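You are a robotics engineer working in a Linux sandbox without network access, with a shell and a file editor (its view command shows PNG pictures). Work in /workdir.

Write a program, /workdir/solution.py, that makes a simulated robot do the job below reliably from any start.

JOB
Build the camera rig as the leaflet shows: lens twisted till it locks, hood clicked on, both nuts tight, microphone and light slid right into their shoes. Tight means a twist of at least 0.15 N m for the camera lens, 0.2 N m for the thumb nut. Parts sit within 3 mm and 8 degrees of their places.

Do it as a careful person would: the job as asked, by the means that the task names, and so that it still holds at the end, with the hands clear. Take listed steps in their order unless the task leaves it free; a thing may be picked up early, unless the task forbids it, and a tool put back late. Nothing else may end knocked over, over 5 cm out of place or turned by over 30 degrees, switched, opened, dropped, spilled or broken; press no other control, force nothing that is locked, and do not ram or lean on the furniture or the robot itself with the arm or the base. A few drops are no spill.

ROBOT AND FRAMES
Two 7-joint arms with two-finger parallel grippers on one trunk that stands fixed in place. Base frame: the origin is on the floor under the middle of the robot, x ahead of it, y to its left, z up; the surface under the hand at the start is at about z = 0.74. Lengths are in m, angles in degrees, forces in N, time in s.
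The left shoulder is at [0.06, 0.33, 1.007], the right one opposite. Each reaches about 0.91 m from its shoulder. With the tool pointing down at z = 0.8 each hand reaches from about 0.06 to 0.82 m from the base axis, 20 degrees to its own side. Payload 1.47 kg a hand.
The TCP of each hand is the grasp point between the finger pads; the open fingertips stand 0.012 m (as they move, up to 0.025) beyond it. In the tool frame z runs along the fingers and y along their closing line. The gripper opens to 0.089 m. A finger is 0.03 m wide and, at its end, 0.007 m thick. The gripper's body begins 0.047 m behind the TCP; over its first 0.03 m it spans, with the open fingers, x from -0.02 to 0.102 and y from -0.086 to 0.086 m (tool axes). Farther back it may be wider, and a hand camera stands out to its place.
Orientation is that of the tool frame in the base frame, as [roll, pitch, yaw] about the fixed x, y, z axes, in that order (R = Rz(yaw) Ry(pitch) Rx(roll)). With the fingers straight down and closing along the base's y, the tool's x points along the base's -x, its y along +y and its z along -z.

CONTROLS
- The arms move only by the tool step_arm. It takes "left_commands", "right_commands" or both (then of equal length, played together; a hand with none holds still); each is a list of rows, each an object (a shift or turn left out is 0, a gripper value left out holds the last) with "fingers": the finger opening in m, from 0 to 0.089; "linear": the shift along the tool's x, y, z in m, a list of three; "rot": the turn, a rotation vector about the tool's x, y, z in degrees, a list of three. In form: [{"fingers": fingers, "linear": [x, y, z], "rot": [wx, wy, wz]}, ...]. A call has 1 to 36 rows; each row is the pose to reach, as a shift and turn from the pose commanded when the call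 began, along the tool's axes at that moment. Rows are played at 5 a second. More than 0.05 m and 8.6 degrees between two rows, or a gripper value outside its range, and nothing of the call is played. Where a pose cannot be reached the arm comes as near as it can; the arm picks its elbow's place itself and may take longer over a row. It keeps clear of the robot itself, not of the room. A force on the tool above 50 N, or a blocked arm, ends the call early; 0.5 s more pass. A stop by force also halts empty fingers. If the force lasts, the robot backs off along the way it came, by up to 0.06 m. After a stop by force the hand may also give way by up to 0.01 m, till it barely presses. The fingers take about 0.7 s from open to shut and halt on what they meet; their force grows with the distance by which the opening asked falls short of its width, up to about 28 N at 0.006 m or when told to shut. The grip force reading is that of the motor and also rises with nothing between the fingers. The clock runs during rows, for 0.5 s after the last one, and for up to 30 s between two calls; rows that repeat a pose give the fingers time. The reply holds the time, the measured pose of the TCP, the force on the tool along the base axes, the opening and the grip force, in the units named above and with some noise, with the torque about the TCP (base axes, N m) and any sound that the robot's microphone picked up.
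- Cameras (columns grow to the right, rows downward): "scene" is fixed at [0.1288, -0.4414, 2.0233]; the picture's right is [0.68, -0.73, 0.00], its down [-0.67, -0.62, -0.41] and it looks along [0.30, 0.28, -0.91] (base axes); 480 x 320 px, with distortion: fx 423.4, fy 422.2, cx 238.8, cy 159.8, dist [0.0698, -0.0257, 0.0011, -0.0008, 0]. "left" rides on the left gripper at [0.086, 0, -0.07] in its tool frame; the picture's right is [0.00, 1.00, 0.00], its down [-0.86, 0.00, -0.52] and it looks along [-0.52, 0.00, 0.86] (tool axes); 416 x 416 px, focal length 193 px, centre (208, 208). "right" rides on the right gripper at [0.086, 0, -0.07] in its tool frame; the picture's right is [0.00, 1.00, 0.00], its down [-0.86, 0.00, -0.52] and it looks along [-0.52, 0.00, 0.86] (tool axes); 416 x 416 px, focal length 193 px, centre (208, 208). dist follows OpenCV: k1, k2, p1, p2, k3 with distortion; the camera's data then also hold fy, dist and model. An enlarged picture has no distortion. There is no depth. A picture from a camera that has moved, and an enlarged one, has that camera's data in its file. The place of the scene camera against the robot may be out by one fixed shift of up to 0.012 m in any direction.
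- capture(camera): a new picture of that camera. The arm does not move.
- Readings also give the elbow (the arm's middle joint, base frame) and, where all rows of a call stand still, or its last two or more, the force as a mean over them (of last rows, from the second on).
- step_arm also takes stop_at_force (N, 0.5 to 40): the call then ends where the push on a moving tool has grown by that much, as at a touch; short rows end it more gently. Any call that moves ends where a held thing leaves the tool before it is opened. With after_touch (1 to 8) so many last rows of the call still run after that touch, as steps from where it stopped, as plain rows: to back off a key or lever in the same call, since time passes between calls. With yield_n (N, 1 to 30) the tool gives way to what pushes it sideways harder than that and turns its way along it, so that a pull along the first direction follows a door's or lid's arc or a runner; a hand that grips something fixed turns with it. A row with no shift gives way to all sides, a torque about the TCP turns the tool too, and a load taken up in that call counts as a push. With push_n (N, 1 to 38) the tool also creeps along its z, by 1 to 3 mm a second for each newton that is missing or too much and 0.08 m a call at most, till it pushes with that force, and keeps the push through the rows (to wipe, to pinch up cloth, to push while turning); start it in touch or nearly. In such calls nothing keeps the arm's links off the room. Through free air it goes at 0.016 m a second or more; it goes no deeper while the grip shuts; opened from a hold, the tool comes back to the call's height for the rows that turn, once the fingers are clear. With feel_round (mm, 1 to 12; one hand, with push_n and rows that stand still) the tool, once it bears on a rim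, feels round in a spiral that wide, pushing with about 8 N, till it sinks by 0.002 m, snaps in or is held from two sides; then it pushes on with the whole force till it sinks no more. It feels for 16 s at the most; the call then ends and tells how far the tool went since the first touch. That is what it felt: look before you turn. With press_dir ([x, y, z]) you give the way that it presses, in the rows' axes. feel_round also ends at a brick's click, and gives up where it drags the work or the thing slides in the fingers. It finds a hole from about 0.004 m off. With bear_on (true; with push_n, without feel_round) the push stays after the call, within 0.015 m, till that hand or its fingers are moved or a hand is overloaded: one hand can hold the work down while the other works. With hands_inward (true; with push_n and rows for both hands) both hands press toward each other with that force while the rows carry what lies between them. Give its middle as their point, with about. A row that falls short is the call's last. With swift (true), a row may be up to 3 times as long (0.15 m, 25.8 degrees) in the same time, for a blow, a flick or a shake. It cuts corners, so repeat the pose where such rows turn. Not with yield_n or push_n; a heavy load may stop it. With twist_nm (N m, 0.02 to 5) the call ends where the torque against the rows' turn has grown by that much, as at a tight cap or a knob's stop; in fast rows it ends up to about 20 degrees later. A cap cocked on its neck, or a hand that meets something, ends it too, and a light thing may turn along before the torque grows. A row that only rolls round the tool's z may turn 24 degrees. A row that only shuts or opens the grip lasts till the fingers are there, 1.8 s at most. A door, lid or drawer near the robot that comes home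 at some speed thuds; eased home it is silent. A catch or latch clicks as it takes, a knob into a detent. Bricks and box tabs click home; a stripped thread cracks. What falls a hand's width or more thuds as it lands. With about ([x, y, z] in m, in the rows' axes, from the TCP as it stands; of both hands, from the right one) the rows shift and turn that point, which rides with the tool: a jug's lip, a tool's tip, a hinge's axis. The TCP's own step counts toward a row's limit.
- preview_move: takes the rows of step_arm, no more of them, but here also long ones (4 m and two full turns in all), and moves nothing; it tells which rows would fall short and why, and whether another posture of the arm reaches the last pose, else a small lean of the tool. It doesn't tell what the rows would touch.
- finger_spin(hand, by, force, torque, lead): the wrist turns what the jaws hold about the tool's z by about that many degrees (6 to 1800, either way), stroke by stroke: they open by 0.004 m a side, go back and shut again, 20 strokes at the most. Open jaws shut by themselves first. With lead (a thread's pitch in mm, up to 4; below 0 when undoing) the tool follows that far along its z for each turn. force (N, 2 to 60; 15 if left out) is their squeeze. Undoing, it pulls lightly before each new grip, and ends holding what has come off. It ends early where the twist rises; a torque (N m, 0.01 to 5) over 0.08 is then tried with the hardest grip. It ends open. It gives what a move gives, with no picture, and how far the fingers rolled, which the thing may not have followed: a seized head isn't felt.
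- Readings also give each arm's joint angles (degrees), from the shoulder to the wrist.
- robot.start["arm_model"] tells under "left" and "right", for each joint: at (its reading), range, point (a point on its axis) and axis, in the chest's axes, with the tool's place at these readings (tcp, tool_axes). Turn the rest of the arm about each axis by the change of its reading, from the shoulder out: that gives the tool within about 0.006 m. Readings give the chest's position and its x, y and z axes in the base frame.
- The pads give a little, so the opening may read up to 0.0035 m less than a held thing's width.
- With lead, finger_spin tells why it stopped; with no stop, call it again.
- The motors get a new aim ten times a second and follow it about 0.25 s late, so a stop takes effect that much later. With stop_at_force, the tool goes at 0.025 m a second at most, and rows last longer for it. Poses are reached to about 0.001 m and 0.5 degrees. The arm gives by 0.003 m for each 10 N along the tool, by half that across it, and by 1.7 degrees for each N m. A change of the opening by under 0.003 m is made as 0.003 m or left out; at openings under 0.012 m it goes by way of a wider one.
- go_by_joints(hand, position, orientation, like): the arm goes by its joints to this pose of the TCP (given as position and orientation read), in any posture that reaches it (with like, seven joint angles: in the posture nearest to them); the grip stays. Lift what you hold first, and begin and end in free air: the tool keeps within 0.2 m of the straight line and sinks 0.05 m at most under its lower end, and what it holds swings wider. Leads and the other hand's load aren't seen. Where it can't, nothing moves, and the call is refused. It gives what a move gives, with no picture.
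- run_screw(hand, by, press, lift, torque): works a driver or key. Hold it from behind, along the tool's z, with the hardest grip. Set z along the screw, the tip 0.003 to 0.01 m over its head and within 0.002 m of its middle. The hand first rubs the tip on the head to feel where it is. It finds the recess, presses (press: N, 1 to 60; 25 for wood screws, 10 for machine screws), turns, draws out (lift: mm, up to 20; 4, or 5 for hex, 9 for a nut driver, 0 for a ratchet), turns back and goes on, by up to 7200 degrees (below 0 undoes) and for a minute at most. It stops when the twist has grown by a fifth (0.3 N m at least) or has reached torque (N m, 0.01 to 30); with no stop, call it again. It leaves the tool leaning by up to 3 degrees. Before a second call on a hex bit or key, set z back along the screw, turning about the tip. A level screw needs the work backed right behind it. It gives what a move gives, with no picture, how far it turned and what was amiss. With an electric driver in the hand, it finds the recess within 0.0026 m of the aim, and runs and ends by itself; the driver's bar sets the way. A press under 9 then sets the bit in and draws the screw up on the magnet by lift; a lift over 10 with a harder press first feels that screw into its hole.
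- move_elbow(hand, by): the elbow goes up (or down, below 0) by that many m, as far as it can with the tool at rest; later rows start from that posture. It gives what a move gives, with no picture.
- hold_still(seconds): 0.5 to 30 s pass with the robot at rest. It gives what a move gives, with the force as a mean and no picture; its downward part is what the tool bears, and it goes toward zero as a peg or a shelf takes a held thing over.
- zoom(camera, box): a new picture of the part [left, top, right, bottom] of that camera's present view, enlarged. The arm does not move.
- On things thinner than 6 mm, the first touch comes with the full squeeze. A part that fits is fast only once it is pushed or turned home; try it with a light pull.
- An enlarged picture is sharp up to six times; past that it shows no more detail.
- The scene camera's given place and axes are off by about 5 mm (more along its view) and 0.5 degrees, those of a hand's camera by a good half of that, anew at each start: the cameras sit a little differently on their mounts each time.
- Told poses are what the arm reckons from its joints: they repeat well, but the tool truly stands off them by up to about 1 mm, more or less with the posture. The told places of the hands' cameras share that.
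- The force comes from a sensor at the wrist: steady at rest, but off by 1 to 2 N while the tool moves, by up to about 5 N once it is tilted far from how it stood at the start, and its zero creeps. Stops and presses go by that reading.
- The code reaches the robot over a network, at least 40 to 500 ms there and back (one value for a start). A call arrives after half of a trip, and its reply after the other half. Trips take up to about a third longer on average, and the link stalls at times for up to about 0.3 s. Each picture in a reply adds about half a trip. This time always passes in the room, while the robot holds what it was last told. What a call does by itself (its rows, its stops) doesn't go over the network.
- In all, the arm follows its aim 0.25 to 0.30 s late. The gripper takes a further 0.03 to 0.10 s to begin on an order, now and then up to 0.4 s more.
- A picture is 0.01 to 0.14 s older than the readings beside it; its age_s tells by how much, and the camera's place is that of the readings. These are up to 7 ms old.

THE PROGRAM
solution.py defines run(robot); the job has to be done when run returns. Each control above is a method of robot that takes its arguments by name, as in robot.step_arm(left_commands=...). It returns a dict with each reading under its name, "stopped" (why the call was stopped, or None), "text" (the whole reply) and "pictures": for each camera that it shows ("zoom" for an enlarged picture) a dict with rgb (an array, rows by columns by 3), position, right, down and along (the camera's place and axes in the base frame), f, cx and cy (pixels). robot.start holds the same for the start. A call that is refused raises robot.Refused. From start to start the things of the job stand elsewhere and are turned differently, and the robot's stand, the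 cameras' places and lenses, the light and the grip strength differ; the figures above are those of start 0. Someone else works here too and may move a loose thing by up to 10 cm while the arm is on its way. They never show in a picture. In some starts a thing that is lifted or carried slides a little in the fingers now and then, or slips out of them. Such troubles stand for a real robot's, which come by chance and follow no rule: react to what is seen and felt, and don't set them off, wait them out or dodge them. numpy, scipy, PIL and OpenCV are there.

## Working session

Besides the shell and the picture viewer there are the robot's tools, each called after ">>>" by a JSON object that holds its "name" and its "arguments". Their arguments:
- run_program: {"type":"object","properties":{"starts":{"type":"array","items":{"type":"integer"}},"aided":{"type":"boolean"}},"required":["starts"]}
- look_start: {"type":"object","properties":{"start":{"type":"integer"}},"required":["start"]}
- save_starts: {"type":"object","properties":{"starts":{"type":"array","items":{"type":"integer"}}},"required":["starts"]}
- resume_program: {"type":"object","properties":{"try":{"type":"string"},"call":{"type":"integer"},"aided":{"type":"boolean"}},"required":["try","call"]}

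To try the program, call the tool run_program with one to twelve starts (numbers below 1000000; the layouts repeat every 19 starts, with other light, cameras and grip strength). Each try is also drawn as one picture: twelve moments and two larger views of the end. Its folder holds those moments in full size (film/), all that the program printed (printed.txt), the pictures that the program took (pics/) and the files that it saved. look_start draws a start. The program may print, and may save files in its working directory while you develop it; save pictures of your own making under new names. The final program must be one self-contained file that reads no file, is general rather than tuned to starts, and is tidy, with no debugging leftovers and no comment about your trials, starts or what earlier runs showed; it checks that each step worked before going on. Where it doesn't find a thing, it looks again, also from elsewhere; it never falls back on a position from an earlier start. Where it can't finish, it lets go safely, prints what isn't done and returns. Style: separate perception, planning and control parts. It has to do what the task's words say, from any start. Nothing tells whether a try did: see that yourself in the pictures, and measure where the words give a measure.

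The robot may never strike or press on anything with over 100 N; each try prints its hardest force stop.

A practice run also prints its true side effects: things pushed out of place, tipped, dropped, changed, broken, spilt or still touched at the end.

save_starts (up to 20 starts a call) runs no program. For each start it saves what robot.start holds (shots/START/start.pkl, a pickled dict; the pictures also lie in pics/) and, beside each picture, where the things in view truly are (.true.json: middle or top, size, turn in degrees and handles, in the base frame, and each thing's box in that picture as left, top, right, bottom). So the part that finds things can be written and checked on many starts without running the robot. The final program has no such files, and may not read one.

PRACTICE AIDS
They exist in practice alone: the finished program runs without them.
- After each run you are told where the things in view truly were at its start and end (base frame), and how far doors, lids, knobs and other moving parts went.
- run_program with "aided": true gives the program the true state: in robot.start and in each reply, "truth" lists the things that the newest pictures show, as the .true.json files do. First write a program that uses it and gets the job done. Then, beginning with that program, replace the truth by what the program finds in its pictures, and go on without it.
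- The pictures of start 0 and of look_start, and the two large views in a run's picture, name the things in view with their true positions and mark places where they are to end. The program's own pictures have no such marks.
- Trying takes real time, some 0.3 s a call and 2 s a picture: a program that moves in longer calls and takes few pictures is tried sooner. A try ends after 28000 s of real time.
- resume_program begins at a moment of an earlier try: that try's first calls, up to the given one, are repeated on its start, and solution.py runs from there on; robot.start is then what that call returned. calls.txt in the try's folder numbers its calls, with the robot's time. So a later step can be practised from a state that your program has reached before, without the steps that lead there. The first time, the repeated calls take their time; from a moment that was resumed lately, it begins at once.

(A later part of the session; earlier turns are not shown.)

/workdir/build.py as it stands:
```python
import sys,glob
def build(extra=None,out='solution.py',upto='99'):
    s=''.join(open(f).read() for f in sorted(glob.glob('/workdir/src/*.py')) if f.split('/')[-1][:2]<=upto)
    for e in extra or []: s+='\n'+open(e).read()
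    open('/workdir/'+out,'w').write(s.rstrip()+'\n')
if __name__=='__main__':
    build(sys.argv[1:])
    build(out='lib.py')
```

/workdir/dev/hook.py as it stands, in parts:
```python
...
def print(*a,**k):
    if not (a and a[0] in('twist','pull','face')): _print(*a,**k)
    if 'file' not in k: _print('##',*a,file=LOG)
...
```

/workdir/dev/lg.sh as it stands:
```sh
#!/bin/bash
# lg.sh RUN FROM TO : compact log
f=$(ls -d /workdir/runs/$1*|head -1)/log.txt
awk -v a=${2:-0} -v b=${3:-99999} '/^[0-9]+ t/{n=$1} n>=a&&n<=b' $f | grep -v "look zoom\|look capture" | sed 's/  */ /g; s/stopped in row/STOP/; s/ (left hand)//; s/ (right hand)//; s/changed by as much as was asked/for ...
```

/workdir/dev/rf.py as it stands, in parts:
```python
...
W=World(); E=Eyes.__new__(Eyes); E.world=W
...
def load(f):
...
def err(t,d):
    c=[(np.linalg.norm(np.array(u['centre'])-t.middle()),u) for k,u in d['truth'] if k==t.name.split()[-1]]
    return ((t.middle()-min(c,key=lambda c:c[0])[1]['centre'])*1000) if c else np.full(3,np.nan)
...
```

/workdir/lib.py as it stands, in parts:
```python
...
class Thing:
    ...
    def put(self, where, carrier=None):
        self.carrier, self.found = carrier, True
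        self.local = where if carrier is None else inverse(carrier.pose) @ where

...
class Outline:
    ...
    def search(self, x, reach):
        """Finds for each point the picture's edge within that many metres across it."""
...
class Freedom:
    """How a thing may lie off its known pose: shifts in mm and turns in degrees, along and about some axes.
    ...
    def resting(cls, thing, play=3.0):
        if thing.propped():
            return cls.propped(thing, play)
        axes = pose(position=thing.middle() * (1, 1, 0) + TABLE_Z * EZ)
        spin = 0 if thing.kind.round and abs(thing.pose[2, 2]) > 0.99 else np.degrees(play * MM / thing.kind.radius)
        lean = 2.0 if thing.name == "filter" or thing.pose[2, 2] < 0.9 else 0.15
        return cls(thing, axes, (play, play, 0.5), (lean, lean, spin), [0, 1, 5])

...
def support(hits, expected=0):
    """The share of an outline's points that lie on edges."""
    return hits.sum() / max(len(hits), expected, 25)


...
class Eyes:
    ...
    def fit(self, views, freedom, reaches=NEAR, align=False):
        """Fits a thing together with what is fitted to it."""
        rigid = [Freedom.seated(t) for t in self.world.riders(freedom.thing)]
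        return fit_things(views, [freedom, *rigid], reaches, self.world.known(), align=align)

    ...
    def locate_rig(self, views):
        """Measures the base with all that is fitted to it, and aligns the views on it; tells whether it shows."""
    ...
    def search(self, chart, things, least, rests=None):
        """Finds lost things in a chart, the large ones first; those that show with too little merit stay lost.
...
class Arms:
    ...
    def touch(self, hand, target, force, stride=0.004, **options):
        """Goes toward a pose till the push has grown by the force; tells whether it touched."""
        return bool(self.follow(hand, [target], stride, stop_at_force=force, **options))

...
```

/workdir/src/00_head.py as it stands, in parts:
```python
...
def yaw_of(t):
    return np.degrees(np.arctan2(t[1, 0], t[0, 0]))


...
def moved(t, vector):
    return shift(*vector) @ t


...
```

```bash
cd /workdir && sed -n 1,/'^class Thing'/p src/15_things.py; ls pics | head -60 | tr '\n' ' '
```

```text
ALONG_X = pose(np.column_stack([EY, EZ, EX]))
ALONG_Y = pose(np.column_stack([EX, EZ, -EY]))
SIDES = (-1, 1)


def base_shape():
    s = Shape().paint("slate").box((-130, 130), (-52.5, 52.5), (1, 13), 2.6).paint("red")
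    section = [(0, 13), (4, 13), (4, 21.75), (1.4, 21.75), (0, 18.55)]
    for y, half_x, half_y, arm in ((-17.5, 56.5, 22.5, 12), (32.5, 34.5, 11.5, 8)):
        for i, j in itertools.product(SIDES, SIDES):
            s.prism([(i * (half_x + u), z) for u, z in section], -y - j * (half_y - arm), -y - j * (half_y + 4), ALONG_Y)
            s.prism([(y + j * (half_y + u), z) for u, z in section], i * (half_x - arm), i * (half_x + 4), ALONG_X)
    for i in SIDES:
        at = shift(i * 0.108, -0.0175)
        s.paint("metal").turned([(3.8, 13), (3.8, 105.2), (3, 106.8)], at=at).circle(3.8, 13, at).circle(3, 106.8, at)
    return s


def camera_shape():
    s = Shape().paint("metal").box((-56, 56), (-33, 33), (0, 44), 4)
    s.paint("dark").box((-56, 56), (-22.5, 10.5), (4, 44.1), seen=False)
    for y in (-22.5, 10.5):
        s.line((-52, y, 44.1), (52, y, 44.1))
    s.box((-9, 9), (-6, 6), (44, 44.4))
    for x, radius, height in ((-42, 4.6, 35), (-25, 7.5, 34.5), (36, 8.5, 34.5)):
        s.cylinder(radius, 33, height, at=shift(x * MM, 0, 0.022) @ turn(EX, -90))
    return s.paint("metal").cylinder(27, 44, 50, 20.3)


def lens_shape():
    s = Shape().paint("metal").cylinder(20, 0, 4.8)
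    s.paint("dark").cylinder(27, 4.8, 40.8).turned([(27.4, 17.3), (27.4, 32.3)]).cylinder(24.4, 40.8, 46.5)
    s.paint("red").cylinder(27.1, 35.6, 37.6)
    return s.circle(23.2, 47.3).paint("glass").cylinder(17.9, 47.2, 47.4)


def hood_shape():
    return Shape().cylinder(28.95, 0, 21.8, 24.85)


def battery_shape():
    s = Shape().paint("blue").box((-33.9, 33.9), (-10.9, 10.9), (0, 50), 2.7).paint("print")
    return s.box((-25, 25), (-11, 11), (29.5, 37.5), seen=False)


def grip_shape():
    s = Shape().paint("wood").turned([(14.1, 0), (16.1, 18.5), (16.85, 37), (16.1, 55.5), (14.1, 73.8)])
    return s.circle(14.1, 0).circle(14.1, 73.8).circle(4.25, 0).circle(4.25, 73.8)


def bar_shape():
    s = Shape().paint("slate").box((-125, 125), (-25, 25), (0, 8.9), 0.65).paint("metal")
    for i in SIDES:
        s.circle(4.45, 0, shift(i * 0.108)).circle(4.45, 8.9, shift(i * 0.108))
        at = shift(i * 0.048)
        s.box((-14.6, 14.6), (20.4, 24.3), (8.9, 15.7), at=at)
        for k in SIDES:
            s.prism([(k * 14.6, -1), (k * 14.6, 20.4), (k * 6.8, 20.4), (k * 6.8, 3.2), (k * 8.8, -1)], 12.6, 15.7, at)
            s.box((k * 10.6, k * 14.6), (-1, 20.4), (8.9, 12.6), seen=False, at=at)
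            s.line((k * 14.6, -1, 8.9), (k * 14.6, 20.4, 8.9), at=at)
    return s


def nut_shape():
    return Shape().paint("red").cylinder(13.45, 0, 13.8).circle(4.15, 0).circle(4.15, 13.8)


def foot_shape(y):
    outline = [(-10, y - 10), (10, y - 10), (10, y + 8.5), (8.5, y + 10), (-8.5, y + 10), (-10, y + 8.5)]
    return Shape().prism(outline, 0, 3).box((-6, 6), (y - 7.3, y + 7.3), (3, 13.4))


def microphone_shape():
    at = shift(z=0.0233) @ turn(EX, -90)
    s = foot_shape(3.3).cylinder(9.9, 7.35, 39.1, at=at).paint("red").cylinder(10, 12.1, 15.4, at=at)
    foam = [(6.55, -38.9), (9.75, -38), (12.1, -35.7), (12.95, -32.5), (12.95, 5.3), (12.5, 6.7), (11.6, 7.35)]
    return s.paint("foam").turned(foam, at=at)


def light_shape():
    s = foot_shape(-0.3).box((-34.9, 34.9), (-4.3, 11.6), (13.2, 59.8), 1.7)
    s.paint("panel").box((-30.3, 30.3), (-4.5, -4.3), (17, 58)).paint("dark")
    s.box((-34.9, 34.9), (-11.9, -4.3), (13.2, 17))
    for i in SIDES:
        s.box((i * 31.8, i * 34.9), (-11.9, -4.3), (17, 51.6)).box((i * 28.2, i * 31.8), (-11.9, -8.9), (17, 49.6))
    return s


def filter_shape():
    plate = [(-28, 0), (28, 0), (30.9, 2.9), (30.9, 43.6), (-30.9, 43.6), (-30.9, 2.9)]
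    return Shape().paint("amber").prism(plate, -1.6, 1.6, ALONG_Y).box((-11.6, 11.6), (-1.6, 1.6), (43.6, 59.4))


def filter_in_block_shape():
    return filter_shape().paint("wood").box((-42, 42), (-18, 18), (-4, 14), seen=False)


def finger_tip(gap):
    """How far the fingertips stand beyond the TCP at an opening."""
    return np.sqrt(0.055 ** 2 - (gap / 2 - 0.008935) ** 2) - 0.030039


def gripper_boxes(gap):
    """The +y half of the gripper as boxes in the tool frame: x, y and z spans and a margin, in mm."""
    g, t = gap / 2 / MM, finger_tip(gap) / MM
    return [((-16, 16), (g, g + 6.5), (t - 42, t - 3), 1), ((-13, 13), (g, g + 6.5), (t - 3, t), 1),
            ((-8, 8), (g + 6, g + 13), (t - 45, t - 9), 1.5), ((-14, 14), (g, g + 20), (t - 60, t - 42), 3),
            ((-8, 8), (g, g + 32), (t - 72, t - 52), 4), ((-8, 8), (min(g, 14), g + 44), (t - 104, t - 64), 5),
            ((-24, 24), (0, 51), (-80, -47), 5), ((-38, 38), (0, 51), (-150, -80), 6),
            ((-57, -33), (0, 16), (-122, -84), 6), ((70, 106), (0, 14), (-105, -66), 6),
            ((30, 90), (0, 14), (-135, -95), 6), ((-42, 42), (0, 42), (-290, -150), 8)]


@functools.cache
def gripper_shape(gap):
    s = Shape()
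    for (xs, ys, zs, _), side in itertools.product(gripper_boxes(gap)[:7], SIDES):
        s.box(xs, side * np.array(ys), zs, seen=False)
    return s


class Pinch:
    """A pair of opposite faces to take a thing by; in mm.

    The fingertips pass the middle by one of the depths. The cost marks pinches that hold less well. The
    tool may come from the angles round the pinch's axis, and lean about the thing's x.
    """

    def __init__(self, middle, axis, width, depths, cost=0.0, angles=range(-165, 181, 15), leans=(0,)):
        self.middle, self.axis, self.width = np.array(middle) * MM, axis, width * MM
        self.depths, self.cost, self.angles, self.leans = np.array(depths) * MM, cost, angles, leans


class Kind:
    """A kind of part: its shape, its pinches, its symmetry about z, and the ways it can rest.

    The first rest is the one it is laid out in: raised by its holder, if it has one, which may hide some of it.
    The leanings are all attitudes, some degrees apart, for when it lies on other things. Let go on the table
    at the tilts under topples, it falls into its first and its second rest. A mirrored kind looks the same from both
    ends; a two-ended one also works either way round.
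    """

    def __init__(self, shape, pinches, fold=1, tipped=(), holder=0.0, with_holder=None, topples=(),
                 mirrored=False, two_ended=False):
        self.shape, self.pinches, self.fold = shape, pinches, fold
        self.holder, self.with_holder, self.topples = holder, with_holder, topples
        self.mirrored, self.two_ended = mirrored, two_ended
        self.round = fold > 2
        self.cloud = shape.cloud
        corners = np.vstack(shape.solids)
        self.middle = (corners.min(0) + corners.max(0)) / 2
        self.radius = np.linalg.norm(corners - self.middle, axis=1).max()
        self.twins = [turn(EZ, 360 * k / fold) for k in range(fold)]
        self.rests = [shift(z=holder)] + [self.lying(turn(axis, degrees)) for axis, degrees in tipped]
        farthest = 90 if mirrored else max([abs(degrees) for _, degrees in tipped], default=0)
        self.leanings = [self.lying(turn(EX, tilt) @ turn(EZ, spin)) for tilt in range(0, farthest + 18, 18)
                         for spin in np.arange(0, 1 if self.round else 360 / fold, 18 / max(np.sin(np.radians(tilt)), 0.05))]
        self.end_over = turn_about(self.middle, EX, 180)

    def alike(self, where):
        """The poses that are all the same as one; what is two-ended may be taken either way once it is tipped."""
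        ends = [where, where @ self.end_over] if self.two_ended and where[2, 2] < 0.7 else [where]
        return [end @ twin for end in ends for twin in self.twins]

    def lying(self, attitude):
        rest = attitude @ shift(*-self.middle)
        return raised(rest, -apply(rest, self.cloud)[:, 2].min())

    def stands(self, present):
        """The ways to set it on the bare table, the best first, as a rest and a lean on that to let go in."""
        rests = self.rests[bool(self.holder):]
        stands = [(rest, np.eye(4)) for k, rest in enumerate(rests) if k < 2 or angle_between(rest[2, :3], present[2, :3]) < 20]
        for k, tilt in enumerate(self.topples):
            stands.insert(2 * k + 1, (rests[k], inverse(rests[k]) @ self.lying(turn(EX, tilt))))
        return stands

    def shape_at(self, resting):
        in_holder = resting[2, 2] > 0.97 and (resting[2, 3] + 0.004) % TABLE_Z < 0.012
        return self.with_holder if self.with_holder and in_holder else self.shape


def make_kinds():
    return {
        "base": Kind(base_shape(), [Pinch((0, 30.5, 17), EX, 77, (3.4,)), Pinch((0, 30.5, 17), EX, 77, (1.5,), 1, (-8, 8))]),
        "battery": Kind(battery_shape(), [Pinch((0, 0, 34), EY, 22, (8,)), Pinch((0, 0, 34), EX, 68, (8,), 0.5),
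                                          Pinch((0, 0, 25), EX, 68, (2, 7), 1), Pinch((0, 0, 25), EZ, 50, (7,), 1)],
                        2, [(EX, 90), (EY, 90)]),
        "camera": Kind(camera_shape(), [Pinch((5.5, 0, 26), EY, 66, (12,)), Pinch((-45, 19, 22), EZ, 44, (11,)),
                                        Pinch((45, 19, 22), EZ, 44, (11,)), Pinch((-45, -19, 22), EZ, 44, (11,), 1),
                                        Pinch((45, -19, 22), EZ, 44, (11,), 1)],
                       1, [(EX, 90), (EX, -90), (EX, 180), (EY, 90), (EY, -90)]),
        "lens": Kind(lens_shape(), [Pinch((0, 0, 27), EY, 54, (12, 7))], 12, [(EX, 90), (EX, 180)]),
        "hood": Kind(hood_shape(), [Pinch((0, 0, 14), EY, 58, (9, 6, 2.5))], 12, [(EX, 90), (EX, 180)],
                     mirrored=True),
        "grip": Kind(grip_shape(), [Pinch((0, 0, 42), EY, 32, (11, 8))], 12, [(EX, 90)], two_ended=True),
        "bar": Kind(bar_shape(), [Pinch((0, 0, 4.5), EY, 50, (2.5,), 2)]
                    + [Pinch((x, 0, 4.5), EY, 50, (7.5, 5), abs(x) / 40, range(-30, 31, 15), (0, -8, 8, -15, 15))
                       for x in (0, -24, 24, -48, 48)],
                    1, [(EX, 0), (EX, 180)], 0.014),
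        "nut": Kind(nut_shape(), [Pinch((0, 0, 8), EY, 27, (4.5,)), Pinch((0, 0, 5), EY, 27, (2.5,), 2)],
                    12, [(EX, 90), (EX, 180)], topples=(30, 105), mirrored=True),
        "microphone": Kind(microphone_shape(), [Pinch((0, -6, 23.3), EX, 26, (9, 4)), Pinch((0, 31, 23.3), EZ, 20, (7,), 2)],
                           1, [(EY, 95), (EY, -95), (EY, 180)]),
        "light": Kind(light_shape(), [Pinch((0, 0, 30), EX, 70, (13, 4, -6)), Pinch((0, 3.6, 46), EY, 16, (8,), 1)],
                      1, [(EX, 90), (EX, -90), (EY, 90), (EY, -90), (EX, 180)]),
        "filter": Kind(filter_shape(), [Pinch((0, 0, 53), EY, 3.2, (6.5,)), Pinch((0, 0, 53), EX, 23.2, (6.5,), 1.5),
                                        Pinch((0, 0, 20), EX, 61.8, (1.9,), 2, (-90, 90)),
                                        Pinch((0, 0, 56), EX, 23.2, (1.9,), 3, (-90, 90)),
                                        Pinch((0, 0, 29.7), EZ, 59.4, (1.9,), 3, (0, 180))],
                       2, [(EX, 90)], 0.004, filter_in_block_shape()),
    }


class Thing:
m.png m0.png m1.png m2.png 
```

```bash
cd /workdir && for r in 42 57 54; do for n in $(grep -n "^## " runs/046_start$r/log.txt | grep -v "BUILT\|real\|slipped\|review" | cut -d: -f1); do echo "=== $r"; sed -n "$((n-20)),$((n+1))p" runs/046_start$r/log.txt | grep -v "look zoom\|taps>settle\|taps>glide" | sed 's/  */ /g; s/stopped in row/STOP/; s/ (left hand)//; s/ (right hand)//; s/changed by as much as was asked/force/; s/stop_at_force/saf/' | cut -c1-230; done; done
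```

```text
=== 42
499 t1116 screw_on>taps>touch {'saf': 4} r [602.9 -24.1 875.2] F[-0.9 0.2 0.6] g24.8 STOP 7: force 
502 t1121 screw_on>taps>touch {'saf': 4} r [597.3 -20.6 875. ] F[-0.8 0.4 0.6] g24.8 STOP 8: force 
507 t1129 screw_on>taps>touch {'saf': 4} r [599.6 -27. 875.2] F[-0.7 0.5 0.6] g24.8 STOP 8: force 
512 t1137 screw_on>taps>touch {'saf': 4} r [602.5 -20.1 875. ] F[-0.6 0.6 0.5] g24.8 STOP 5: force 
513 t1139 lined_up><genexpr>>touch {'saf': 4} r [600. -23.7 897.6] F[-0.6 0.5 -0.3] g24.8 
514 t1141 lined_up><genexpr>>touch {'saf': 4} r [599.7 -23.9 912.2] F[-0.7 0.5 -0.2] g24.8 
## left nut: the left nut did not go into its place
515 t1143 work>recover>rise r [599. -22.9 999.9] F[-0.5 0.5 -0.3] g24.8 
=== 42
686 t1827 slide_home>relax>nudge r [ 599.3 -181.2 923.4] F[0.06 2.87 1.04] g3.2 
687 t1829 slide_home>relax>nudge r [ 599.5 -180.8 923.4] F[-0.37 1.87 1.16] g3.2 
688 t1831 slide_home>relax>nudge r [ 599.8 -179.8 923.6] F[-0.66 0.32 -0.64] g3.2 
689 t1832 slot_in>slide_home>touch {'saf': 4} r [ 600.6 -180.2 923.7] F[-0.9 0.1 -0.5] g3.2 STOP 3: force 
690 t1850 slot_in>slide_home>press {'push_n': 8, 'feel_round': 3} r [ 603. -178.2 923.3] F[-1.84 -0.17 6.72] g3.6 ['the right tool went since the first touch: [0.0018, 0.0016, -0.0001]']
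691 t1852 slide_home>relax>nudge r [ 602.9 -178.6 923.4] F[-2.63 -1.59 2.17] g3.6 
692 t1854 slide_home>relax>nudge r [ 602.4 -178.9 923.5] F[-1.67 -0.4 -0.6 ] g3.2 
693 t1855 slot_in>slide_home>touch {'saf': 4} r [ 602.5 -179. 923.5] F[-1.7 0. -0.7] g3.2 STOP 2: force 
694 t1873 slot_in>slide_home>press {'push_n': 8, 'feel_round': 5} r [ 600.7 -182.5 922.4] F[-1.95 0.38 6.61] g3.2 ['the right tool went since the first touch: [-0.0018, -0.0038, -0.0008]']
695 t1875 slide_home>relax>nudge r [ 600.3 -182.6 922.5] F[0.46 1.8 2.89] g3.2 
696 t1876 slide_home>relax>nudge r [ 600.3 -182.8 922.6] F[0.16 1.99 1.12] g3.2 
697 t1879 slide_home>relax>nudge r [ 600.1 -182.5 922.6] F[-0.35 1.62 -0.13] g3.2 
698 t1880 slide_home>relax>nudge r [ 600.9 -182.5 922.6] F[-0.96 1.09 -0.89] g3.2 
699 t1882 slot_in>slide_home>touch {'saf': 4} r [ 601.2 -182.4 922.5] F[-0.7 0.4 -0.7] g3.2 STOP 3: force 
700 t1883 slot_in>let_go>set_fingers r [ 601.2 -182.3 922.4] F[-0.68 0.15 -0.93] g12.1 
701 t1886 let_go>back_off>glide r [ 601. -182.1 982.8] F[-0.7 0. -1. ] g12.1 
 locate_rig base moved 0.3 mm 0.3 deg [0.8] err[-0.9 -0.3 0.1] 
 locate_seated filter moved 2.2 mm 0.2 deg [0.82] err[-0.3 1. 0.8] [2.22 0.16 0.24]
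## filter: the filter is not all the way in
704 t1893 cpu4.4 work>recover>rise r [ 601.2 -182.4 999.9] F[-0.8 0.4 -1.1] g12.1 
=== 57
 locate_rig base moved 1.8 mm 0.3 deg [0.69] err[-0.8 -1.3 0.8] 
 locate_held filter moved 1.3 mm 0.5 deg [0.89] err[-0.6 -0.4 0.2] 
483 t1293 cpu5.3 slot_in>lined_up>glide r [ 555.3 -184.8 992.9] F[-0.6 0. 0.8] g3.1 
484 t1295 slot_in>lined_up>touch {'saf': 4} r [ 555.1 -185.2 969.5] F[-0.5 0.1 0.9] g3.1 
 locate_rig base moved 0.7 mm 0.2 deg [0.76] err[-1. -0.8 0.4] 
 locate_held filter moved 0.5 mm 0.6 deg [0.9] err[-1.3 0.1 0.5] 
487 t1301 cpu4.4 slot_in>lined_up>settle r [ 555.9 -184.1 969.5] F[-0.5 0.1 0.8] g3.1 
488 t1302 work>slot_in>touch {'saf': 4} r [ 555.7 -184.2 959.9] F[-0.6 0.1 0.7] g3.1 
489 t1304 work>slot_in>touch {'saf': 1.5} r [ 560.3 -185.1 959.6] F[-0.9 0.4 0.7] g3.1 
490 t1307 slot_in>slide_home>touch {'saf': 4} r [ 559.5 -184.7 924. ] F[-1.6 0.1 1.7] g3.1 STOP 12: force 
491 t1308 slot_in>let_go>set_fingers r [ 560.3 -185.2 923.8] F[-0.72 0.19 1.09] g12.1 
492 t1310 let_go>back_off>glide r [ 560. -184.4 983.9] F[-0.6 0.2 0.8] g12.1 
 locate_rig base moved 1.3 mm 0.2 deg [0.65] err[-0.8 -1.6 1.5] 
 locate_seated filter moved 3.5 mm 2.5 deg [0.8] err[0.6 0.5 0.7] [0.08 2.95 2.53]
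## filter: the filter is not all the way in
495 t1317 cpu5.2 work>recover>rise r [ 560.2 -184.3 999.9] F[-0.7 0.4 0.9] g12.1 
=== 54
139 t297 carry>travel>swing go_by_joints l [ 491.1 158.9 1000.3] F[ 0. -0.3 -3.6] g44.0 
 REFUSED go_by_joints it found no way there; nothing moved
140 t300 carry>travel>swing go_by_joints l [ 391.3 159.8 1140.1] F[ 0.3 -0.8 -3.7] g44.0 
 REFUSED go_by_joints it found no way there; nothing moved
141 t302 carry>travel>swing go_by_joints l [ 312.2 159.5 1139.8] F[ 0.6 -0.7 -3.1] g44.0 
 REFUSED go_by_joints it found no way there; nothing moved
142 t305 carry>travel>swing go_by_joints l [ 491.5 159.5 1140.7] F[ 0.1 -0.5 -3.5] g44.0 
 REFUSED go_by_joints it found no way there; nothing moved
143 t308 carry>travel>swing go_by_joints l [ 391.7 9.1 1000. ] F[ 0.2 -0.3 -3.3] g44.0 
 REFUSED go_by_joints it found no way there; nothing moved
144 t310 carry>travel>swing go_by_joints l [311.4 9.5 999.5] F[ 0.1 0. -3.3] g44.0 
 REFUSED go_by_joints it found no way there; nothing moved
145 t314 carry>travel>swing go_by_joints l [ 491.3 9.6 1000.6] F[ 0.2 -0.1 -3.4] g44.0 
 REFUSED go_by_joints it found no way there; nothing moved
146 t316 carry>travel>swing go_by_joints l [ 391.2 9.3 1140.9] F[ 0.1 0. -3.5] g44.0 
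 REFUSED go_by_joints it found no way there; nothing moved
147 t319 carry>travel>swing go_by_joints l [ 312.7 9.3 1139.7] F[ 0.5 -0.1 -3.5] g44.0 
 REFUSED go_by_joints it found no way there; nothing moved
148 t321 carry>travel>swing go_by_joints l [ 492.1 9.4 1139.2] F[ 0.5 -0.1 -3.4] g44.0 
 REFUSED go_by_joints it found no way there; nothing moved
## camera: there is no free way for the left arm
 plan camera [('left', 'tilt 15', 'tcp', array([-47.82, 29.16, 21.63]), 'gap 53')] False
```

```bash
cd /workdir && W=200 dev/lg.sh 046_start54 124 158 | grep -v "REFUSED" | sed -n '1,22p;30,60p'; echo; W=150 dev/lg.sh 046_start42 345 535 | grep -v "taps>settle\|taps>glide\|swing\|>glide" | awk '/taps>touch/{printf "%s %s %s | ", $7,$8,$9; next} {print}' | sed 's/\[ //g' | cut -c1-900
```

```text
124 t258 carry>travel>rise l [ 391.7 9.3 1000. ] F[ 0. -0.1 -4.2] g44.0 
125 t263 carry>travel>swing go_by_joints l [391.8 159.5 999.6] F[ 0.2 -0.4 -3.6] g44.0 
126 t265 carry>travel>swing go_by_joints l [311. 159. 999.3] F[ 0.2 -0.3 -3.6] g44.0 
127 t268 carry>travel>swing go_by_joints l [491.7 159.8 999.6] F[ 0.2 -0.4 -3.7] g44.0 
128 t270 carry>travel>swing go_by_joints l [ 391.4 158.9 1139.7] F[ 0.2 -0.2 -4. ] g44.0 
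129 t272 carry>travel>swing go_by_joints l [ 311.8 159.5 1140. ] F[ 0.3 0. -3.7] g44.0 
130 t274 carry>travel>swing go_by_joints l [ 492.3 159.4 1139.3] F[-0.1 -0.3 -3.6] g44.0 
131 t276 carry>travel>swing go_by_joints l [391.6 9.5 999.9] F[ 0.3 -0.1 -3.3] g44.0 
132 t278 carry>travel>swing go_by_joints l [311.6 9.3 999.5] F[ 0. -0.3 -3.5] g44.0 
133 t281 carry>travel>swing go_by_joints l [492.4 9. 999.5] F[ 0.1 -0.5 -3.5] g44.0 
134 t284 carry>travel>swing go_by_joints l [ 392.3 10. 1139.8] F[ 0. -0.2 -3.6] g44.0 
135 t286 carry>travel>swing go_by_joints l [ 312.7 10.2 1140. ] F[ 0.2 -0.1 -3.6] g44.0 
136 t289 carry>travel>swing go_by_joints l [ 491.6 9.4 1140.4] F[-0.1 -0.3 -3.1] g44.0 
137 t292 carry>travel>swing go_by_joints l [ 391.3 159.1 1000.6] F[ 0.1 -0.4 -3.7] g44.0 
138 t294 carry>travel>swing go_by_joints l [ 312.4 159.3 1000.3] F[ 0. -0.4 -3.6] g44.0 
139 t297 carry>travel>swing go_by_joints l [ 491.1 158.9 1000.3] F[ 0. -0.3 -3.6] g44.0 
140 t300 carry>travel>swing go_by_joints l [ 391.3 159.8 1140.1] F[ 0.3 -0.8 -3.7] g44.0 
141 t302 carry>travel>swing go_by_joints l [ 312.2 159.5 1139.8] F[ 0.6 -0.7 -3.1] g44.0 
142 t305 carry>travel>swing go_by_joints l [ 491.5 159.5 1140.7] F[ 0.1 -0.5 -3.5] g44.0 
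143 t308 carry>travel>swing go_by_joints l [ 391.7 9.1 1000. ] F[ 0.2 -0.3 -3.3] g44.0 
144 t310 carry>travel>swing go_by_joints l [311.4 9.5 999.5] F[ 0.1 0. -3.3] g44.0 
145 t314 carry>travel>swing go_by_joints l [ 491.3 9.6 1000.6] F[ 0.2 -0.1 -3.4] g44.0 
 preview left hand would fall short: row 2, 3, 4, 5, 6 (row 2: joint 1 at its end (1 is at the shoulder); short by 0.061 m and 22.0 degrees; another posture of
 low way [1140, 1140, 1001, 861, 861] turn 121
 preview left hand would fall short: row 2, 3, 4, 5, 6 (row 2: joint 1 at its end (1 is at the shoulder); short by 0.121 m and 89.0 degrees; another posture of
 NO LOW WAY after 2
152 t328 carry>travel>swing go_by_joints l [ 450.6 -114.1 1099.4] F[ 0. 0.2 -3.6] g44.0 
153 t332 carry>travel>swing go_by_joints l [ 571.5 -124.4 1000.2] F[-0.3 -0.4 -3.6] g44.0 
154 t334 lined_up>carry>glide l [ 601.5 -150.6 861.6] F[-0.1 -0.4 -3.3] g44.0 
155 t338 enter>travel>swing go_by_joints r [ 445.6 -146.6 999.7] F[-0.4 -0.4 0.5] g79.5 
156 t340 post_watch>enter>glide r [ 446. -147.4 924.9] F[-0.3 -0.3 0.4] g87.7 
 STALE camera in hand [-0.79 0.68 -3.85] tilt 90
 locate_rig base moved 0.8 mm 0.0 deg [0.81] err[-0.3 -0.1 1.7] 
 locate_held camera moved 4.8 mm 7.4 deg [0.75] err[ 0.3 -0.8 0.2] 

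 locate left nut moved 0.3 mm 0.0 deg [0.89] err[-0.5 0.9 -0.5] 
346 t857 take_hold>close_in>touch {'saf': 6} r [524.5 109.5 767.9] F[-0.9 0.3 0.4] g44.9 
347 t858 take_hold>grip>set_fingers r [524.4 109.5 768. ] F[-0.8 0.34 0.42] g24.8 
 locate_held left nut moved 0.5 mm 0.5 deg [1.0] err[-0.2 1.2 -0.5] 
 low way [798, 798, 866, 934, 914] turn 30
 preview every row is in reach
 locate_rig base moved 0.4 mm 0.3 deg [0.65] err[2.9 0.3 0.2] 
 locate_held left nut moved 2.6 mm 1.6 deg [0.86] err[-2.4 1.7 1.1] 
357 t882 screw_on>lined_up>touch {'saf': 4} r [599.7 -23.3 898.4] F[-0.6 0.2 0. ] g24.8 
 locate_rig base moved 0.3 mm 0.1 deg [0.66] err[2.6 0.4 0.1] 
 locate_held left nut moved 0.4 mm 0.1 deg [0.87] err[-2.5 2.3 0.8] 
360 t891 cpu5.6 screw_on>lined_up>settle r [599.2 -24.2 898.4] F[-0.9 0.2 0. ] g24.8 
361 t892 screw_on>lined_up>settle r [599.5 -23.3 898.3] F[-0.9 0.1 0. ] g24.8 
[599.6 -23.5 875.2] | [599. -22.8 875.3] | [600.2 -24. 874.8] | [599.2 -22.3 875.3] | [598.7 -24.8 875. | [601. -23.5 875.4] | [597.9 -22.1 875.3] | [600.2 -25. 875.2] | [599.9 -22. 875. | [597.6 -24.1 875.2] | [602.1 -23.4 875.1] | [598. -21.2 875. | [599.1 -24.9 875.2] | [602. -22.6 875.2] | [597. -22.8 875. | [601.1 -25.2 875.1] | [599.3 -20.8 875.1] | [597.3 -25.1 875.1] | [602.5 -23.2 875.1] | [598. -21.4 875. | [599.5 -25.6 875.1] | [601.7 -20.6 875.1] | [596.5 -23.4 875.1] | [602.4 -24.3 875.2] | [598.9 -20.7 875. | [598. -25.9 875.1] | [602.3 -21.6 875.2] | [596.2 -21.3 874.3] | [601.5 -26.4 875.1] | [600.4 -20. 875.1] | [596.5 -24.5 875.1] | [602.9 -24.1 875.2] | [597.3 -20.6 875. | [599.6 -27. 875.2] | [602.5 -20.1 875. | 513 t1139 lined_up><genexpr>>touch {'saf': 4} r [600. -23.7 897.6] F[-0.6 0.5 -0.3] g24.8 
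514 t1141 lined_up><genexpr>>touch {'saf': 4} r [599.7 -23.9 912.2] F[-0.7 0.5 -0.2] g24.8 
## left nut: the left nut did not go into its place
515 t1143 work>recover>rise r [599. -22.9 999.9] F[-0.5 0.5 -0.3] g24.8 
 plan left nut [('right', 'tilt 2', 'tcp', array([-1.18, 0.91, 26.55]), 'gap 34')] False
 STALE left nut in hand [-2.55 2.41 1.24] tilt 2
 locate_held left nut moved 1.6 mm 0.9 deg [0.99] err[-1.8 1.7 0.3] 
 low way [1000, 1000, 956, 913, 913] turn 1
 preview every row is in reach
 locate_rig base moved 3.6 mm 0.4 deg [0.81] err[-0.8 0.4 0. ] 
 locate_held left nut moved 1.0 mm 0.1 deg [0.92] err[-0.6 0.5 -0.1] 
525 t1165 screw_on>lined_up>touch {'saf': 4} r [596.5 -22.8 899.5] F[-0.7 0.6 0. ] g24.8 
 locate_rig base moved 0.2 mm 0.1 deg [0.8] err[-0.7 0.5 0.1] 
 locate_held left nut moved 0.3 mm 0.3 deg [0.91] err[-0.8 0.9 -0.7] 
528 t1172 cpu4.5 screw_on>lined_up>settle r [596.4 -22.7 899.8] F[-0.8 0.4 0. ] g24.8 
529 t1174 screw_on>lined_up>settle r [596.4 -22.6 899.7] F[-0.8 0.3 0. ] g24.8 
530 t1175 screw_on>lined_up>settle r [595.5 -22.2 899.7] F[-0.9 0.6 0.2] g24.8 
[596.1 -21.9 873.7] | 
```

```bash
cd /workdir && grep -n "locate_rig\|STALE base" runs/046_start42/log.txt | sed -n '14,30p' | cut -c1-120; ls runs/046_start42/fit | grep -E "^3[3-6]"; cd dev && timeout 500 python3 rf.py 046_start42 35?_locate_rig 4; cat ../runs/04[4-6]_*/log.txt | grep locate_rig | python3 -c "
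import sys,re,numpy as np
R=[]
for l in sys.stdin:
    m=re.search(r'moved (\S+) mm (\S+) deg \[(.*?)\] err\[(.*?)\]',l)
    if m: R.append((float(m[3].split(',')[0]),np.linalg.norm([float(x) for x in m[4].split()][:2])))
R=np.array(R)
for lo,hi in((0,.55),(.55,.6),(.6,.65),(.65,.7),(.7,.75),(.75,.8),(.8,1)):
    r=R[(R[:,0]>lo)&(R[:,0]<=hi),1]
    if len(r): print(lo,hi,len(r),np.percentile(r,[50,90,100]).round(1))
"
```

```text
327:       locate_rig base moved 3.6 mm 0.3 deg [0.81] err[-0.7  0.4  0.3] 
333:       locate_rig base moved 0.4 mm 0.0 deg [0.82] err[-0.6  0.4  0.8] 
341:       locate_rig base moved 0.6 mm 0.3 deg [0.83] err[-0.9  0.5  0.3] 
366:       locate_rig base moved 1.6 mm 0.3 deg [0.78] err[ 0.1 -0.5  0.7] 
372:       locate_rig base moved 0.3 mm 0.1 deg [0.77] err[ 0.1 -0.2  0.9] 
385:       locate_rig base moved 0.4 mm 0.3 deg [0.74] err[-0.7 -0.2  0.5] 
411:       locate_rig base moved 1.6 mm 0.3 deg [0.74] err[-1.   0.5  2. ] 
417:       locate_rig base moved 1.3 mm 0.2 deg [0.72] err[-1.5  0.7  0.8] 
438:       STALE base  [8.47 3.7  0.76] tilt 0
446:       locate_rig base moved 6.7 mm 1.9 deg [0.65] err[2.7 0.1 0.5] 
472:       locate_rig base moved 0.4 mm 0.3 deg [0.65] err[2.9 0.3 0.2] 
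478:       locate_rig base moved 0.3 mm 0.1 deg [0.66] err[2.6 0.4 0.1] 
649:       locate_rig base moved 3.6 mm 0.4 deg [0.81] err[-0.8  0.4  0. ] 
655:       locate_rig base moved 0.2 mm 0.1 deg [0.8] err[-0.7  0.5  0.1] 
674:       locate_rig base moved 0.9 mm 0.1 deg [0.81] err[-0.  -0.1  0.2] 
699:       locate_rig base moved 0.4 mm 0.1 deg [0.82] err[-0.3 -0.2 -0.1] 
705:       locate_rig base moved 0.1 mm 0.0 deg [0.83] err[-0.3 -0.1 -0.2] 
337_locate_rig.pkl
337_locate_seated.pkl
343_locate.pkl
345_locate.pkl
349_locate_held.pkl
355_locate_held.pkl
355_locate_rig.pkl
359_locate_held.pkl
359_locate_rig.pkl
046_start42 355_locate_rig base sup[0.65] moved 0.4/0.3 err[2.9 0.3 0.2] 7.1s | 0.0/0(0.61) 0.0/0(0.65) 0.0/0(0.65) 0.0/0(0.63)
046_start42 359_locate_rig base sup[0.66] moved 0.3/0.1 err[2.6 0.4 0.1] 5.3s | 0.1/0(0.66) 0.0/0(0.66) 0.1/0(0.64) 0.0/0(0.66)
0.55 0.6 2 [0.5 0.5 0.5]
0.6 0.65 8 [1.7 2.8 2.9]
0.65 0.7 17 [1.4 2.3 2.6]
0.7 0.75 98 [1.  1.7 2.7]
0.75 0.8 276 [0.9 1.7 3.5]
0.8 1 422 [0.9 1.6 3. ]
```

```bash
cd /workdir && cat src/32_fit.py
```

```text
class Freedom:
    """How a thing may lie off its known pose: shifts in mm and turns in degrees, along and about some axes.

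    plane names the two shifts and the turn in which it may also have gone far.
    """

    def __init__(self, thing, axes, shifts, turns, plane=None):
        self.thing, self.axes, self.plane = thing, axes, plane
        self.spread = np.concatenate([np.multiply(shifts, MM), np.radians(turns)])

    @classmethod
    def resting(cls, thing, play=3.0):
        if thing.propped():
            return cls.propped(thing, play)
        axes = pose(position=thing.middle() * (1, 1, 0) + TABLE_Z * EZ)
        spin = 0 if thing.kind.round and abs(thing.pose[2, 2]) > 0.99 else np.degrees(play * MM / thing.kind.radius)
        lean = 2.0 if thing.name == "filter" or thing.pose[2, 2] < 0.9 else 0.15
        return cls(thing, axes, (play, play, 0.5), (lean, lean, spin), [0, 1, 5])

    @classmethod
    def propped(cls, thing, play):
        return cls(thing, pose(position=thing.middle()), [play] * 3, [play] * 3, [0, 1, 5])

    @classmethod
    def seated(cls, thing, play=0.0):
        return cls(thing, thing.pose, [play] * 3, (play, play, 0 if thing.kind.round else play),
                   [0, np.abs(thing.entry).argmax(), 5])

    @classmethod
    def held(cls, thing, play=1.5):
        axes = thing.carrier.pose @ shift(z=0.01)
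        return cls(thing, axes, (play, 0.5, play), (0.4 * play, 1.6 * play, 0.4 * play), [0, 2, 4])

    @classmethod
    def askew(cls, thing, play):
        return cls(thing, thing.carrier.pose, [play / 2] * 3, [play] * 3, [0, 2, 5])

    def moves(self, span, degrees):
        """A grid of moves in the plane, up to a span in mm and an angle; also each one's grid indices."""
        count = int(min(np.radians(degrees) * self.thing.kind.radius / (2 * MM), 10)) if self.spread[self.plane[2]] else 0
        grid = np.mgrid[-(span // 2):span // 2 + 1, -(span // 2):span // 2 + 1, -count:count + 1].reshape(3, -1).T
        vectors = np.zeros((len(grid), 6))
        vectors[:, self.plane] = grid * (2 * MM, 2 * MM, np.radians(degrees) / max(count, 1))
        moves = np.tile(np.eye(4), (len(grid), 1, 1))
        moves[:, :3, :3], moves[:, :3, 3] = Rotation.from_rotvec(vectors[:, 3:]).as_matrix(), vectors[:, :3]
        return self.axes @ moves @ inverse(self.axes), grid


def outline_of(view, thing, covers, placing, unknowns=None):
    others = view.grippers + [(t.shape, t.pose) for t in covers if t is not thing]
    return Outline(view, thing.shape, placing, unknowns, [(shape, inverse(view.camera) @ at) for shape, at in others])


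def likely_moves(views, things, covers, moves, grid, count):
    """Of a grid of moves, the few that lay the things' outlines best on the views' edges."""
    scores = np.zeros(len(moves))
    for view, thing in itertools.product(views, things):
        outline = outline_of(view, thing, covers, lambda _: inverse(view.camera) @ thing.pose)
        outline.trace(None)
        if len(outline.points):
            stride = len(outline.points) // 150 + 1
            seen = inverse(view.camera) @ moves @ thing.pose
            pixels = view.project(outline.points[::stride] @ seen[:, :3, :3].transpose(0, 2, 1) + seen[:, None, :3, 3])
            scores += stride * view.edge_strength(pixels, outline.normals[::stride], np.median(outline.scale) * MM).sum(1)
    chosen = []
    for _ in range(count):
        chosen.append(moves[scores.argmax()])
        scores[np.abs(grid - grid[scores.argmax()]).max(1) < 2] = -np.inf
    return np.array(chosen)


def support(hits, expected=0):
    """The share of an outline's points that lie on edges."""
    return hits.sum() / max(len(hits), expected, 25)


def likeness(views, thing, covers):
    """How well the views show a thing's paints where they should be, from 0 to 1."""
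    shape, matches = thing.shape, []
    inside = shape.cloud + 2 * MM * unit(thing.kind.middle - shape.cloud)
    for view in views:
        eye, points = view.camera[:3, 3], apply(thing.pose, inside)
        crossings = shape.crossings(inside, apply(inverse(thing.pose), eye))
        points += crossings.max(1, keepdims=True) * (eye - points)
        pixels = view.project(apply(inverse(view.camera), points))
        shown = view.holds(pixels) & crossings.any(1)
        for other, at in view.grippers + [(t.shape, t.pose) for t in covers if t is not thing]:
            shown &= ~other.hides(apply(inverse(at), points), apply(inverse(at), eye), MM)
        paints = np.array([LAYERS.index(p) for p in shape.paints])[crossings.argmax(1)]
        matches.append(view.paints[(paints[shown], *pixels[shown, ::-1].round().astype(int).T)])
    return support(np.concatenate(matches))


def fit_things(views, freedoms, reaches, covers=(), calibrate=(), align=False):
    """Moves the things till their edges lie on those of the views; a thing takes along what is fitted to it.

    Each view but the first may be off by its arm's own error, which align corrects for good. The cameras
    of the hands named under calibrate are fitted, too. Gives how well each point of an outline lies on an
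    edge, for each thing and (under None) for all of them.
    """
    spreads = {f.thing: f.spread for f in freedoms}
    spreads.update({view: view.doubt * np.repeat((MM, 0.002), 3) for view in views[1:]})
    spreads.update({hand: [2.5 * MM] * 3 + [0.006] * 3 for hand in calibrate})
    spreads = {key: spread for key, spread in spreads.items() if np.any(spread)}
    slots = {key: slice(6 * k, 6 * k + 6) for k, key in enumerate(spreads)}
    axes = {f.thing: (f.axes, inverse(f.axes)) for f in freedoms if f.thing in slots}

    def wobble(key, x):
        return small_motion(x[slots[key]]) if key in slots else np.eye(4)

    def motion(thing, x):
        own = axes[thing][0] @ wobble(thing, x) @ axes[thing][1] if thing in axes else np.eye(4)
        return motion(thing.carrier, x) @ own if thing.fitted else own

    def outline(view, thing):
        camera, at, keys = view.camera, thing.pose, [view, view.hand, thing]
        while keys[-1].fitted:
            keys.append(keys[-1].carrier)
        return outline_of(view, thing, covers,
                          lambda x: inverse(camera @ wobble(view.hand, x) @ wobble(view, x)) @ motion(thing, x) @ at,
                          np.concatenate([np.r_[slots[key]] for key in keys if key in slots]))

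    outlines = {f.thing: [outline(view, f.thing) for view in views] for f in freedoms}
    outlines[None] = sum(outlines.values(), [])
    x = fit_edges(outlines[None], np.concatenate(list(spreads.values())), reaches)
    poses = {thing: motion(thing, x) @ thing.pose for thing in axes}
    for thing in sorted(poses, key=Thing.depth):
        thing.put(poses[thing], thing.carrier)
    for hand in calibrate:
        hand.flaw = hand.flaw @ wobble(hand, x)
    for view in views[1:] if align else ():
        view.error, view.doubt = view.error @ wobble(view, x), 0.05
    return {thing: np.concatenate([o.hits for o in group]) for thing, group in outlines.items()}
```

```bash
cd /workdir/dev && cat > y9.py <<'E'
import sys
sys.argv=['x']
from rf import *
for k in ('337','355','359'):
    d,views=load('/workdir/runs/046_start42/fit/%s_locate_rig.pkl'%k); b=W.base
    print(k,[v.hand.name for v in views],'before',err(b,d))
    E.sup=[]; E.locate_rig(views); print(' fit',E.sup,err(b,d),round(yaw_of(b.pose),2))
    h=E.fit(views,Freedom.resting(b,0.5)); print('  ',{(t.name if t else ''):(len(x),round(support(x),2)) for t,x in h.items()})
    d,views=load('/workdir/runs/046_start42/fit/%s_locate_rig.pkl'%k)
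    E.locate_rig(views)
    for v in views: v.error,v.doubt=np.eye(4),0.5
    e=err(b,d); b.put(moved(b.pose,-(e+(0.7,-0.4,0))*(1,1,0)/1000))
    for r in ((1.2,0.8),E.NEAR):
        h=E.fit(views,Freedom.resting(b,1.0),r); print('  truth',err(b,d),round(yaw_of(b.pose),2),{(t.name if t else ''):(len(x),round(support(x),2)) for t,x in h.items()})
E
python3 y9.py
```

```text
337 ['right', 'left'] before [8.5 3.7 0.8]
 fit [0.65] [2.7 0.1 0.5] -89.68
   {'base': (458, np.float64(0.61)), 'battery': (77, np.float64(0.34)), 'camera': (114, np.float64(0.79)), 'left grip': (70, np.float64(0.59)), 'right grip': (70, np.float64(0.93)), 'bar': (967, np.float64(0.61)), 'lens': (342, np.float64(0.62)), 'hood': (474, np.float64(0.73)), '': (2572, np.float64(0.64))}
  truth [-0.3  0.1  0.3] -89.81 {'base': (461, np.float64(0.49)), 'battery': (81, np.float64(0.81)), 'camera': (114, np.float64(0.61)), 'left grip': (70, np.float64(0.66)), 'right grip': (69, np.float64(0.4)), 'bar': (981, np.float64(0.53)), 'lens': (339, np.float64(0.55)), 'hood': (474, np.float64(0.5)), '': (2589, np.float64(0.53))}
  truth [-0.3  0.1  0.2] -89.88 {'base': (458, np.float64(0.47)), 'battery': (78, np.float64(0.79)), 'camera': (116, np.float64(0.63)), 'left grip': (70, np.float64(0.71)), 'right grip': (69, np.float64(0.36)), 'bar': (971, np.float64(0.52)), 'lens': (366, np.float64(0.56)), 'hood': (474, np.float64(0.53)), '': (2602, np.float64(0.53))}
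355 ['right', 'left'] before [2.7 0.1 0.5]
 fit [0.65] [2.9 0.3 0.2] -89.68
   {'base': (593, np.float64(0.71)), 'battery': (15, np.float64(0.04)), 'camera': (235, np.float64(0.61)), 'left grip': (133, np.float64(0.74)), 'right grip': (68, np.float64(0.34)), 'bar': (1004, np.float64(0.67)), 'lens': (303, np.float64(0.64)), 'hood': (481, np.float64(0.58)), '': (2832, np.float64(0.65))}
  truth [-0.4  0.3  0.2] -89.77 {'base': (585, np.float64(0.63)), 'battery': (17, np.float64(0.48)), 'camera': (242, np.float64(0.55)), 'left grip': (132, np.float64(0.21)), 'right grip': (66, np.float64(0.23)), 'bar': (1030, np.float64(0.63)), 'lens': (295, np.float64(0.63)), 'hood': (469, np.float64(0.49)), '': (2836, np.float64(0.57))}
  truth [-0.4  0.3  0.1] -89.84 {'base': (592, np.float64(0.67)), 'battery': (17, np.float64(0.48)), 'camera': (263, np.float64(0.48)), 'left grip': (164, np.float64(0.37)), 'right grip': (88, np.float64(0.17)), 'bar': (1036, np.float64(0.62)), 'lens': (325, np.float64(0.72)), 'hood': (475, np.float64(0.53)), '': (2960, np.float64(0.59))}
359 ['right', 'left'] before [2.9 0.3 0.2]
 fit [0.66] [2.6 0.4 0.1] -89.58
   {'base': (591, np.float64(0.69)), 'battery': (13, np.float64(0.11)), 'camera': (237, np.float64(0.64)), 'left grip': (136, np.float64(0.82)), 'right grip': (70, np.float64(0.37)), 'bar': (1008, np.float64(0.66)), 'lens': (300, np.float64(0.63)), 'hood': (478, np.float64(0.63)), '': (2833, np.float64(0.66))}
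  truth [-0.6  0.4  0.1] -89.76 {'base': (584, np.float64(0.64)), 'battery': (16, np.float64(0.52)), 'camera': (245, np.float64(0.55)), 'left grip': (135, np.float64(0.34)), 'right grip': (68, np.float64(0.24)), 'bar': (1023, np.float64(0.64)), 'lens': (293, np.float64(0.66)), 'hood': (466, np.float64(0.47)), '': (2830, np.float64(0.58))}
  truth [-0.7  0.4  0.1] -89.85 {'base': (589, np.float64(0.63)), 'battery': (16, np.float64(0.52)), 'camera': (267, np.float64(0.48)), 'left grip': (166, np.float64(0.41)), 'right grip': (89, np.float64(0.21)), 'bar': (1027, np.float64(0.62)), 'lens': (324, np.float64(0.76)), 'hood': (471, np.float64(0.53)), '': (2949, np.float64(0.59))}
```

```bash
cd /workdir && ls runs/046_start42/ov | grep -E "^(33|35|52)"; W=170 dev/lg.sh 046_start42 322 338; python3 - <<'E'
import cv2,glob,numpy as np
a=cv2.imread(glob.glob('/workdir/runs/046_start42/ov/355*')[0]); b=cv2.imread(glob.glob('/workdir/runs/046_start42/ov/52[34]*')[0])
cv2.imwrite('/workdir/pics/m.png',np.vstack([a,b]))
print(a.shape)
E
```

```text
337_locate_seated_bar.jpg
355_locate_held_left_nut.jpg
359_locate_held_left_nut.jpg
523_locate_held_left_nut.jpg
527_locate_held_left_nut.jpg
322 t790 drop_in>slide_home>press {'push_n': 8, 'feel_round': 3} r [ 602.6 -131.3 844.5] F[-0.42 -0.45 5.17] g50.0 ['the right tool went since the first touch: [-0.0041, 
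323 t792 slide_home>relax>nudge r [ 602.5 -131.2 844.4] F[ 3.51 -1.49 0.8 ] g50.0 
324 t794 slide_home>relax>nudge r [ 602.5 -131.2 844.4] F[ 1.57 -0.79 -1.14] g50.0 
325 t796 slide_home>relax>nudge r [ 602.5 -131.2 844.4] F[-0.07 -0.51 -0.22] g50.0 
326 t798 slide_home>relax>nudge r [ 602.5 -131.2 844.4] F[-2.53 0.28 -1.79] g50.0 
327 t800 drop_in>slide_home>touch {'saf': 5} r [ 602.5 -131.4 844.5] F[-1.8 0.2 -2.7] g50.0 STOP 3: force 
328 t813 drop_in>slide_home>press {'push_n': 8, 'feel_round': 3} r [ 596.8 -132.8 843.6] F[-0.83 0.1 4.94] g50.3 STOP 5: it sank and bears again, or is held from two side
329 t815 slide_home>relax>nudge r [ 596.9 -132.7 847.3] F[ 1.49 1.28 -3.09] g50.3 
330 t817 slide_home>relax>nudge r [ 597. -132.7 847.1] F[-3.07 0.25 -0.47] g50.3 
331 t819 slide_home>relax>nudge r [ 596.9 -132.7 847.1] F[-0.48 0.27 -2.65] g50.3 
332 t820 drop_in>slide_home>touch {'saf': 5} r [ 596.9 -132.5 844. ] F[ 0. -0.3 -2.2] g50.3 STOP 3: force 
333 t822 drop_in>relax>nudge r [ 597. -132.6 844.1] F[-1.16 2.34 -0.13] g50.3 
334 t824 drop_in>let_go>set_fingers r [ 597.7 -134. 843. ] F[-0.96 0.56 0.16] g58.8 
335 t826 let_go>back_off>glide r [ 595. -150.5 900.1] F[-0.8 0.4 0.1] g58.8 
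 STALE base [8.47 3.7 0.76] tilt 0
 STALE battery [8.09 3.92 0.15] tilt 0
 STALE camera [ 8.05 2.9 -0.32] tilt 90
 STALE lens [ 8.19 1.22 -0.7 ] tilt 90
 STALE hood [ 9.02 1.14 -0.94] tilt 90
 STALE right grip [11.16 3.1 -0.18] tilt 0
 STALE bar [ 7.63 4.1 -0.44] tilt 0
 locate_rig base moved 6.7 mm 1.9 deg [0.65] err[2.7 0.1 0.5] 
 locate_seated bar moved 2.8 mm 1.1 deg [0.73] err[-0.6 0.7 0.4] [1.17 2.43 1.13]
STATE 9 call 337
 plan left nut [('right', 'tilt 0', 'tcp', array([ 0. , 0. , 28.27]), 'gap 45'), ('right', 'tilt 0', 'tcp', array([ 0. , 0. , 28.27]), 'gap 36')] False
338 t838 cpu8.5 park>travel>rise l [ 409.6 -127.3 1000.2] F[0.6 0.3 0.1] g88.1 
(624, 1248, 3)
```

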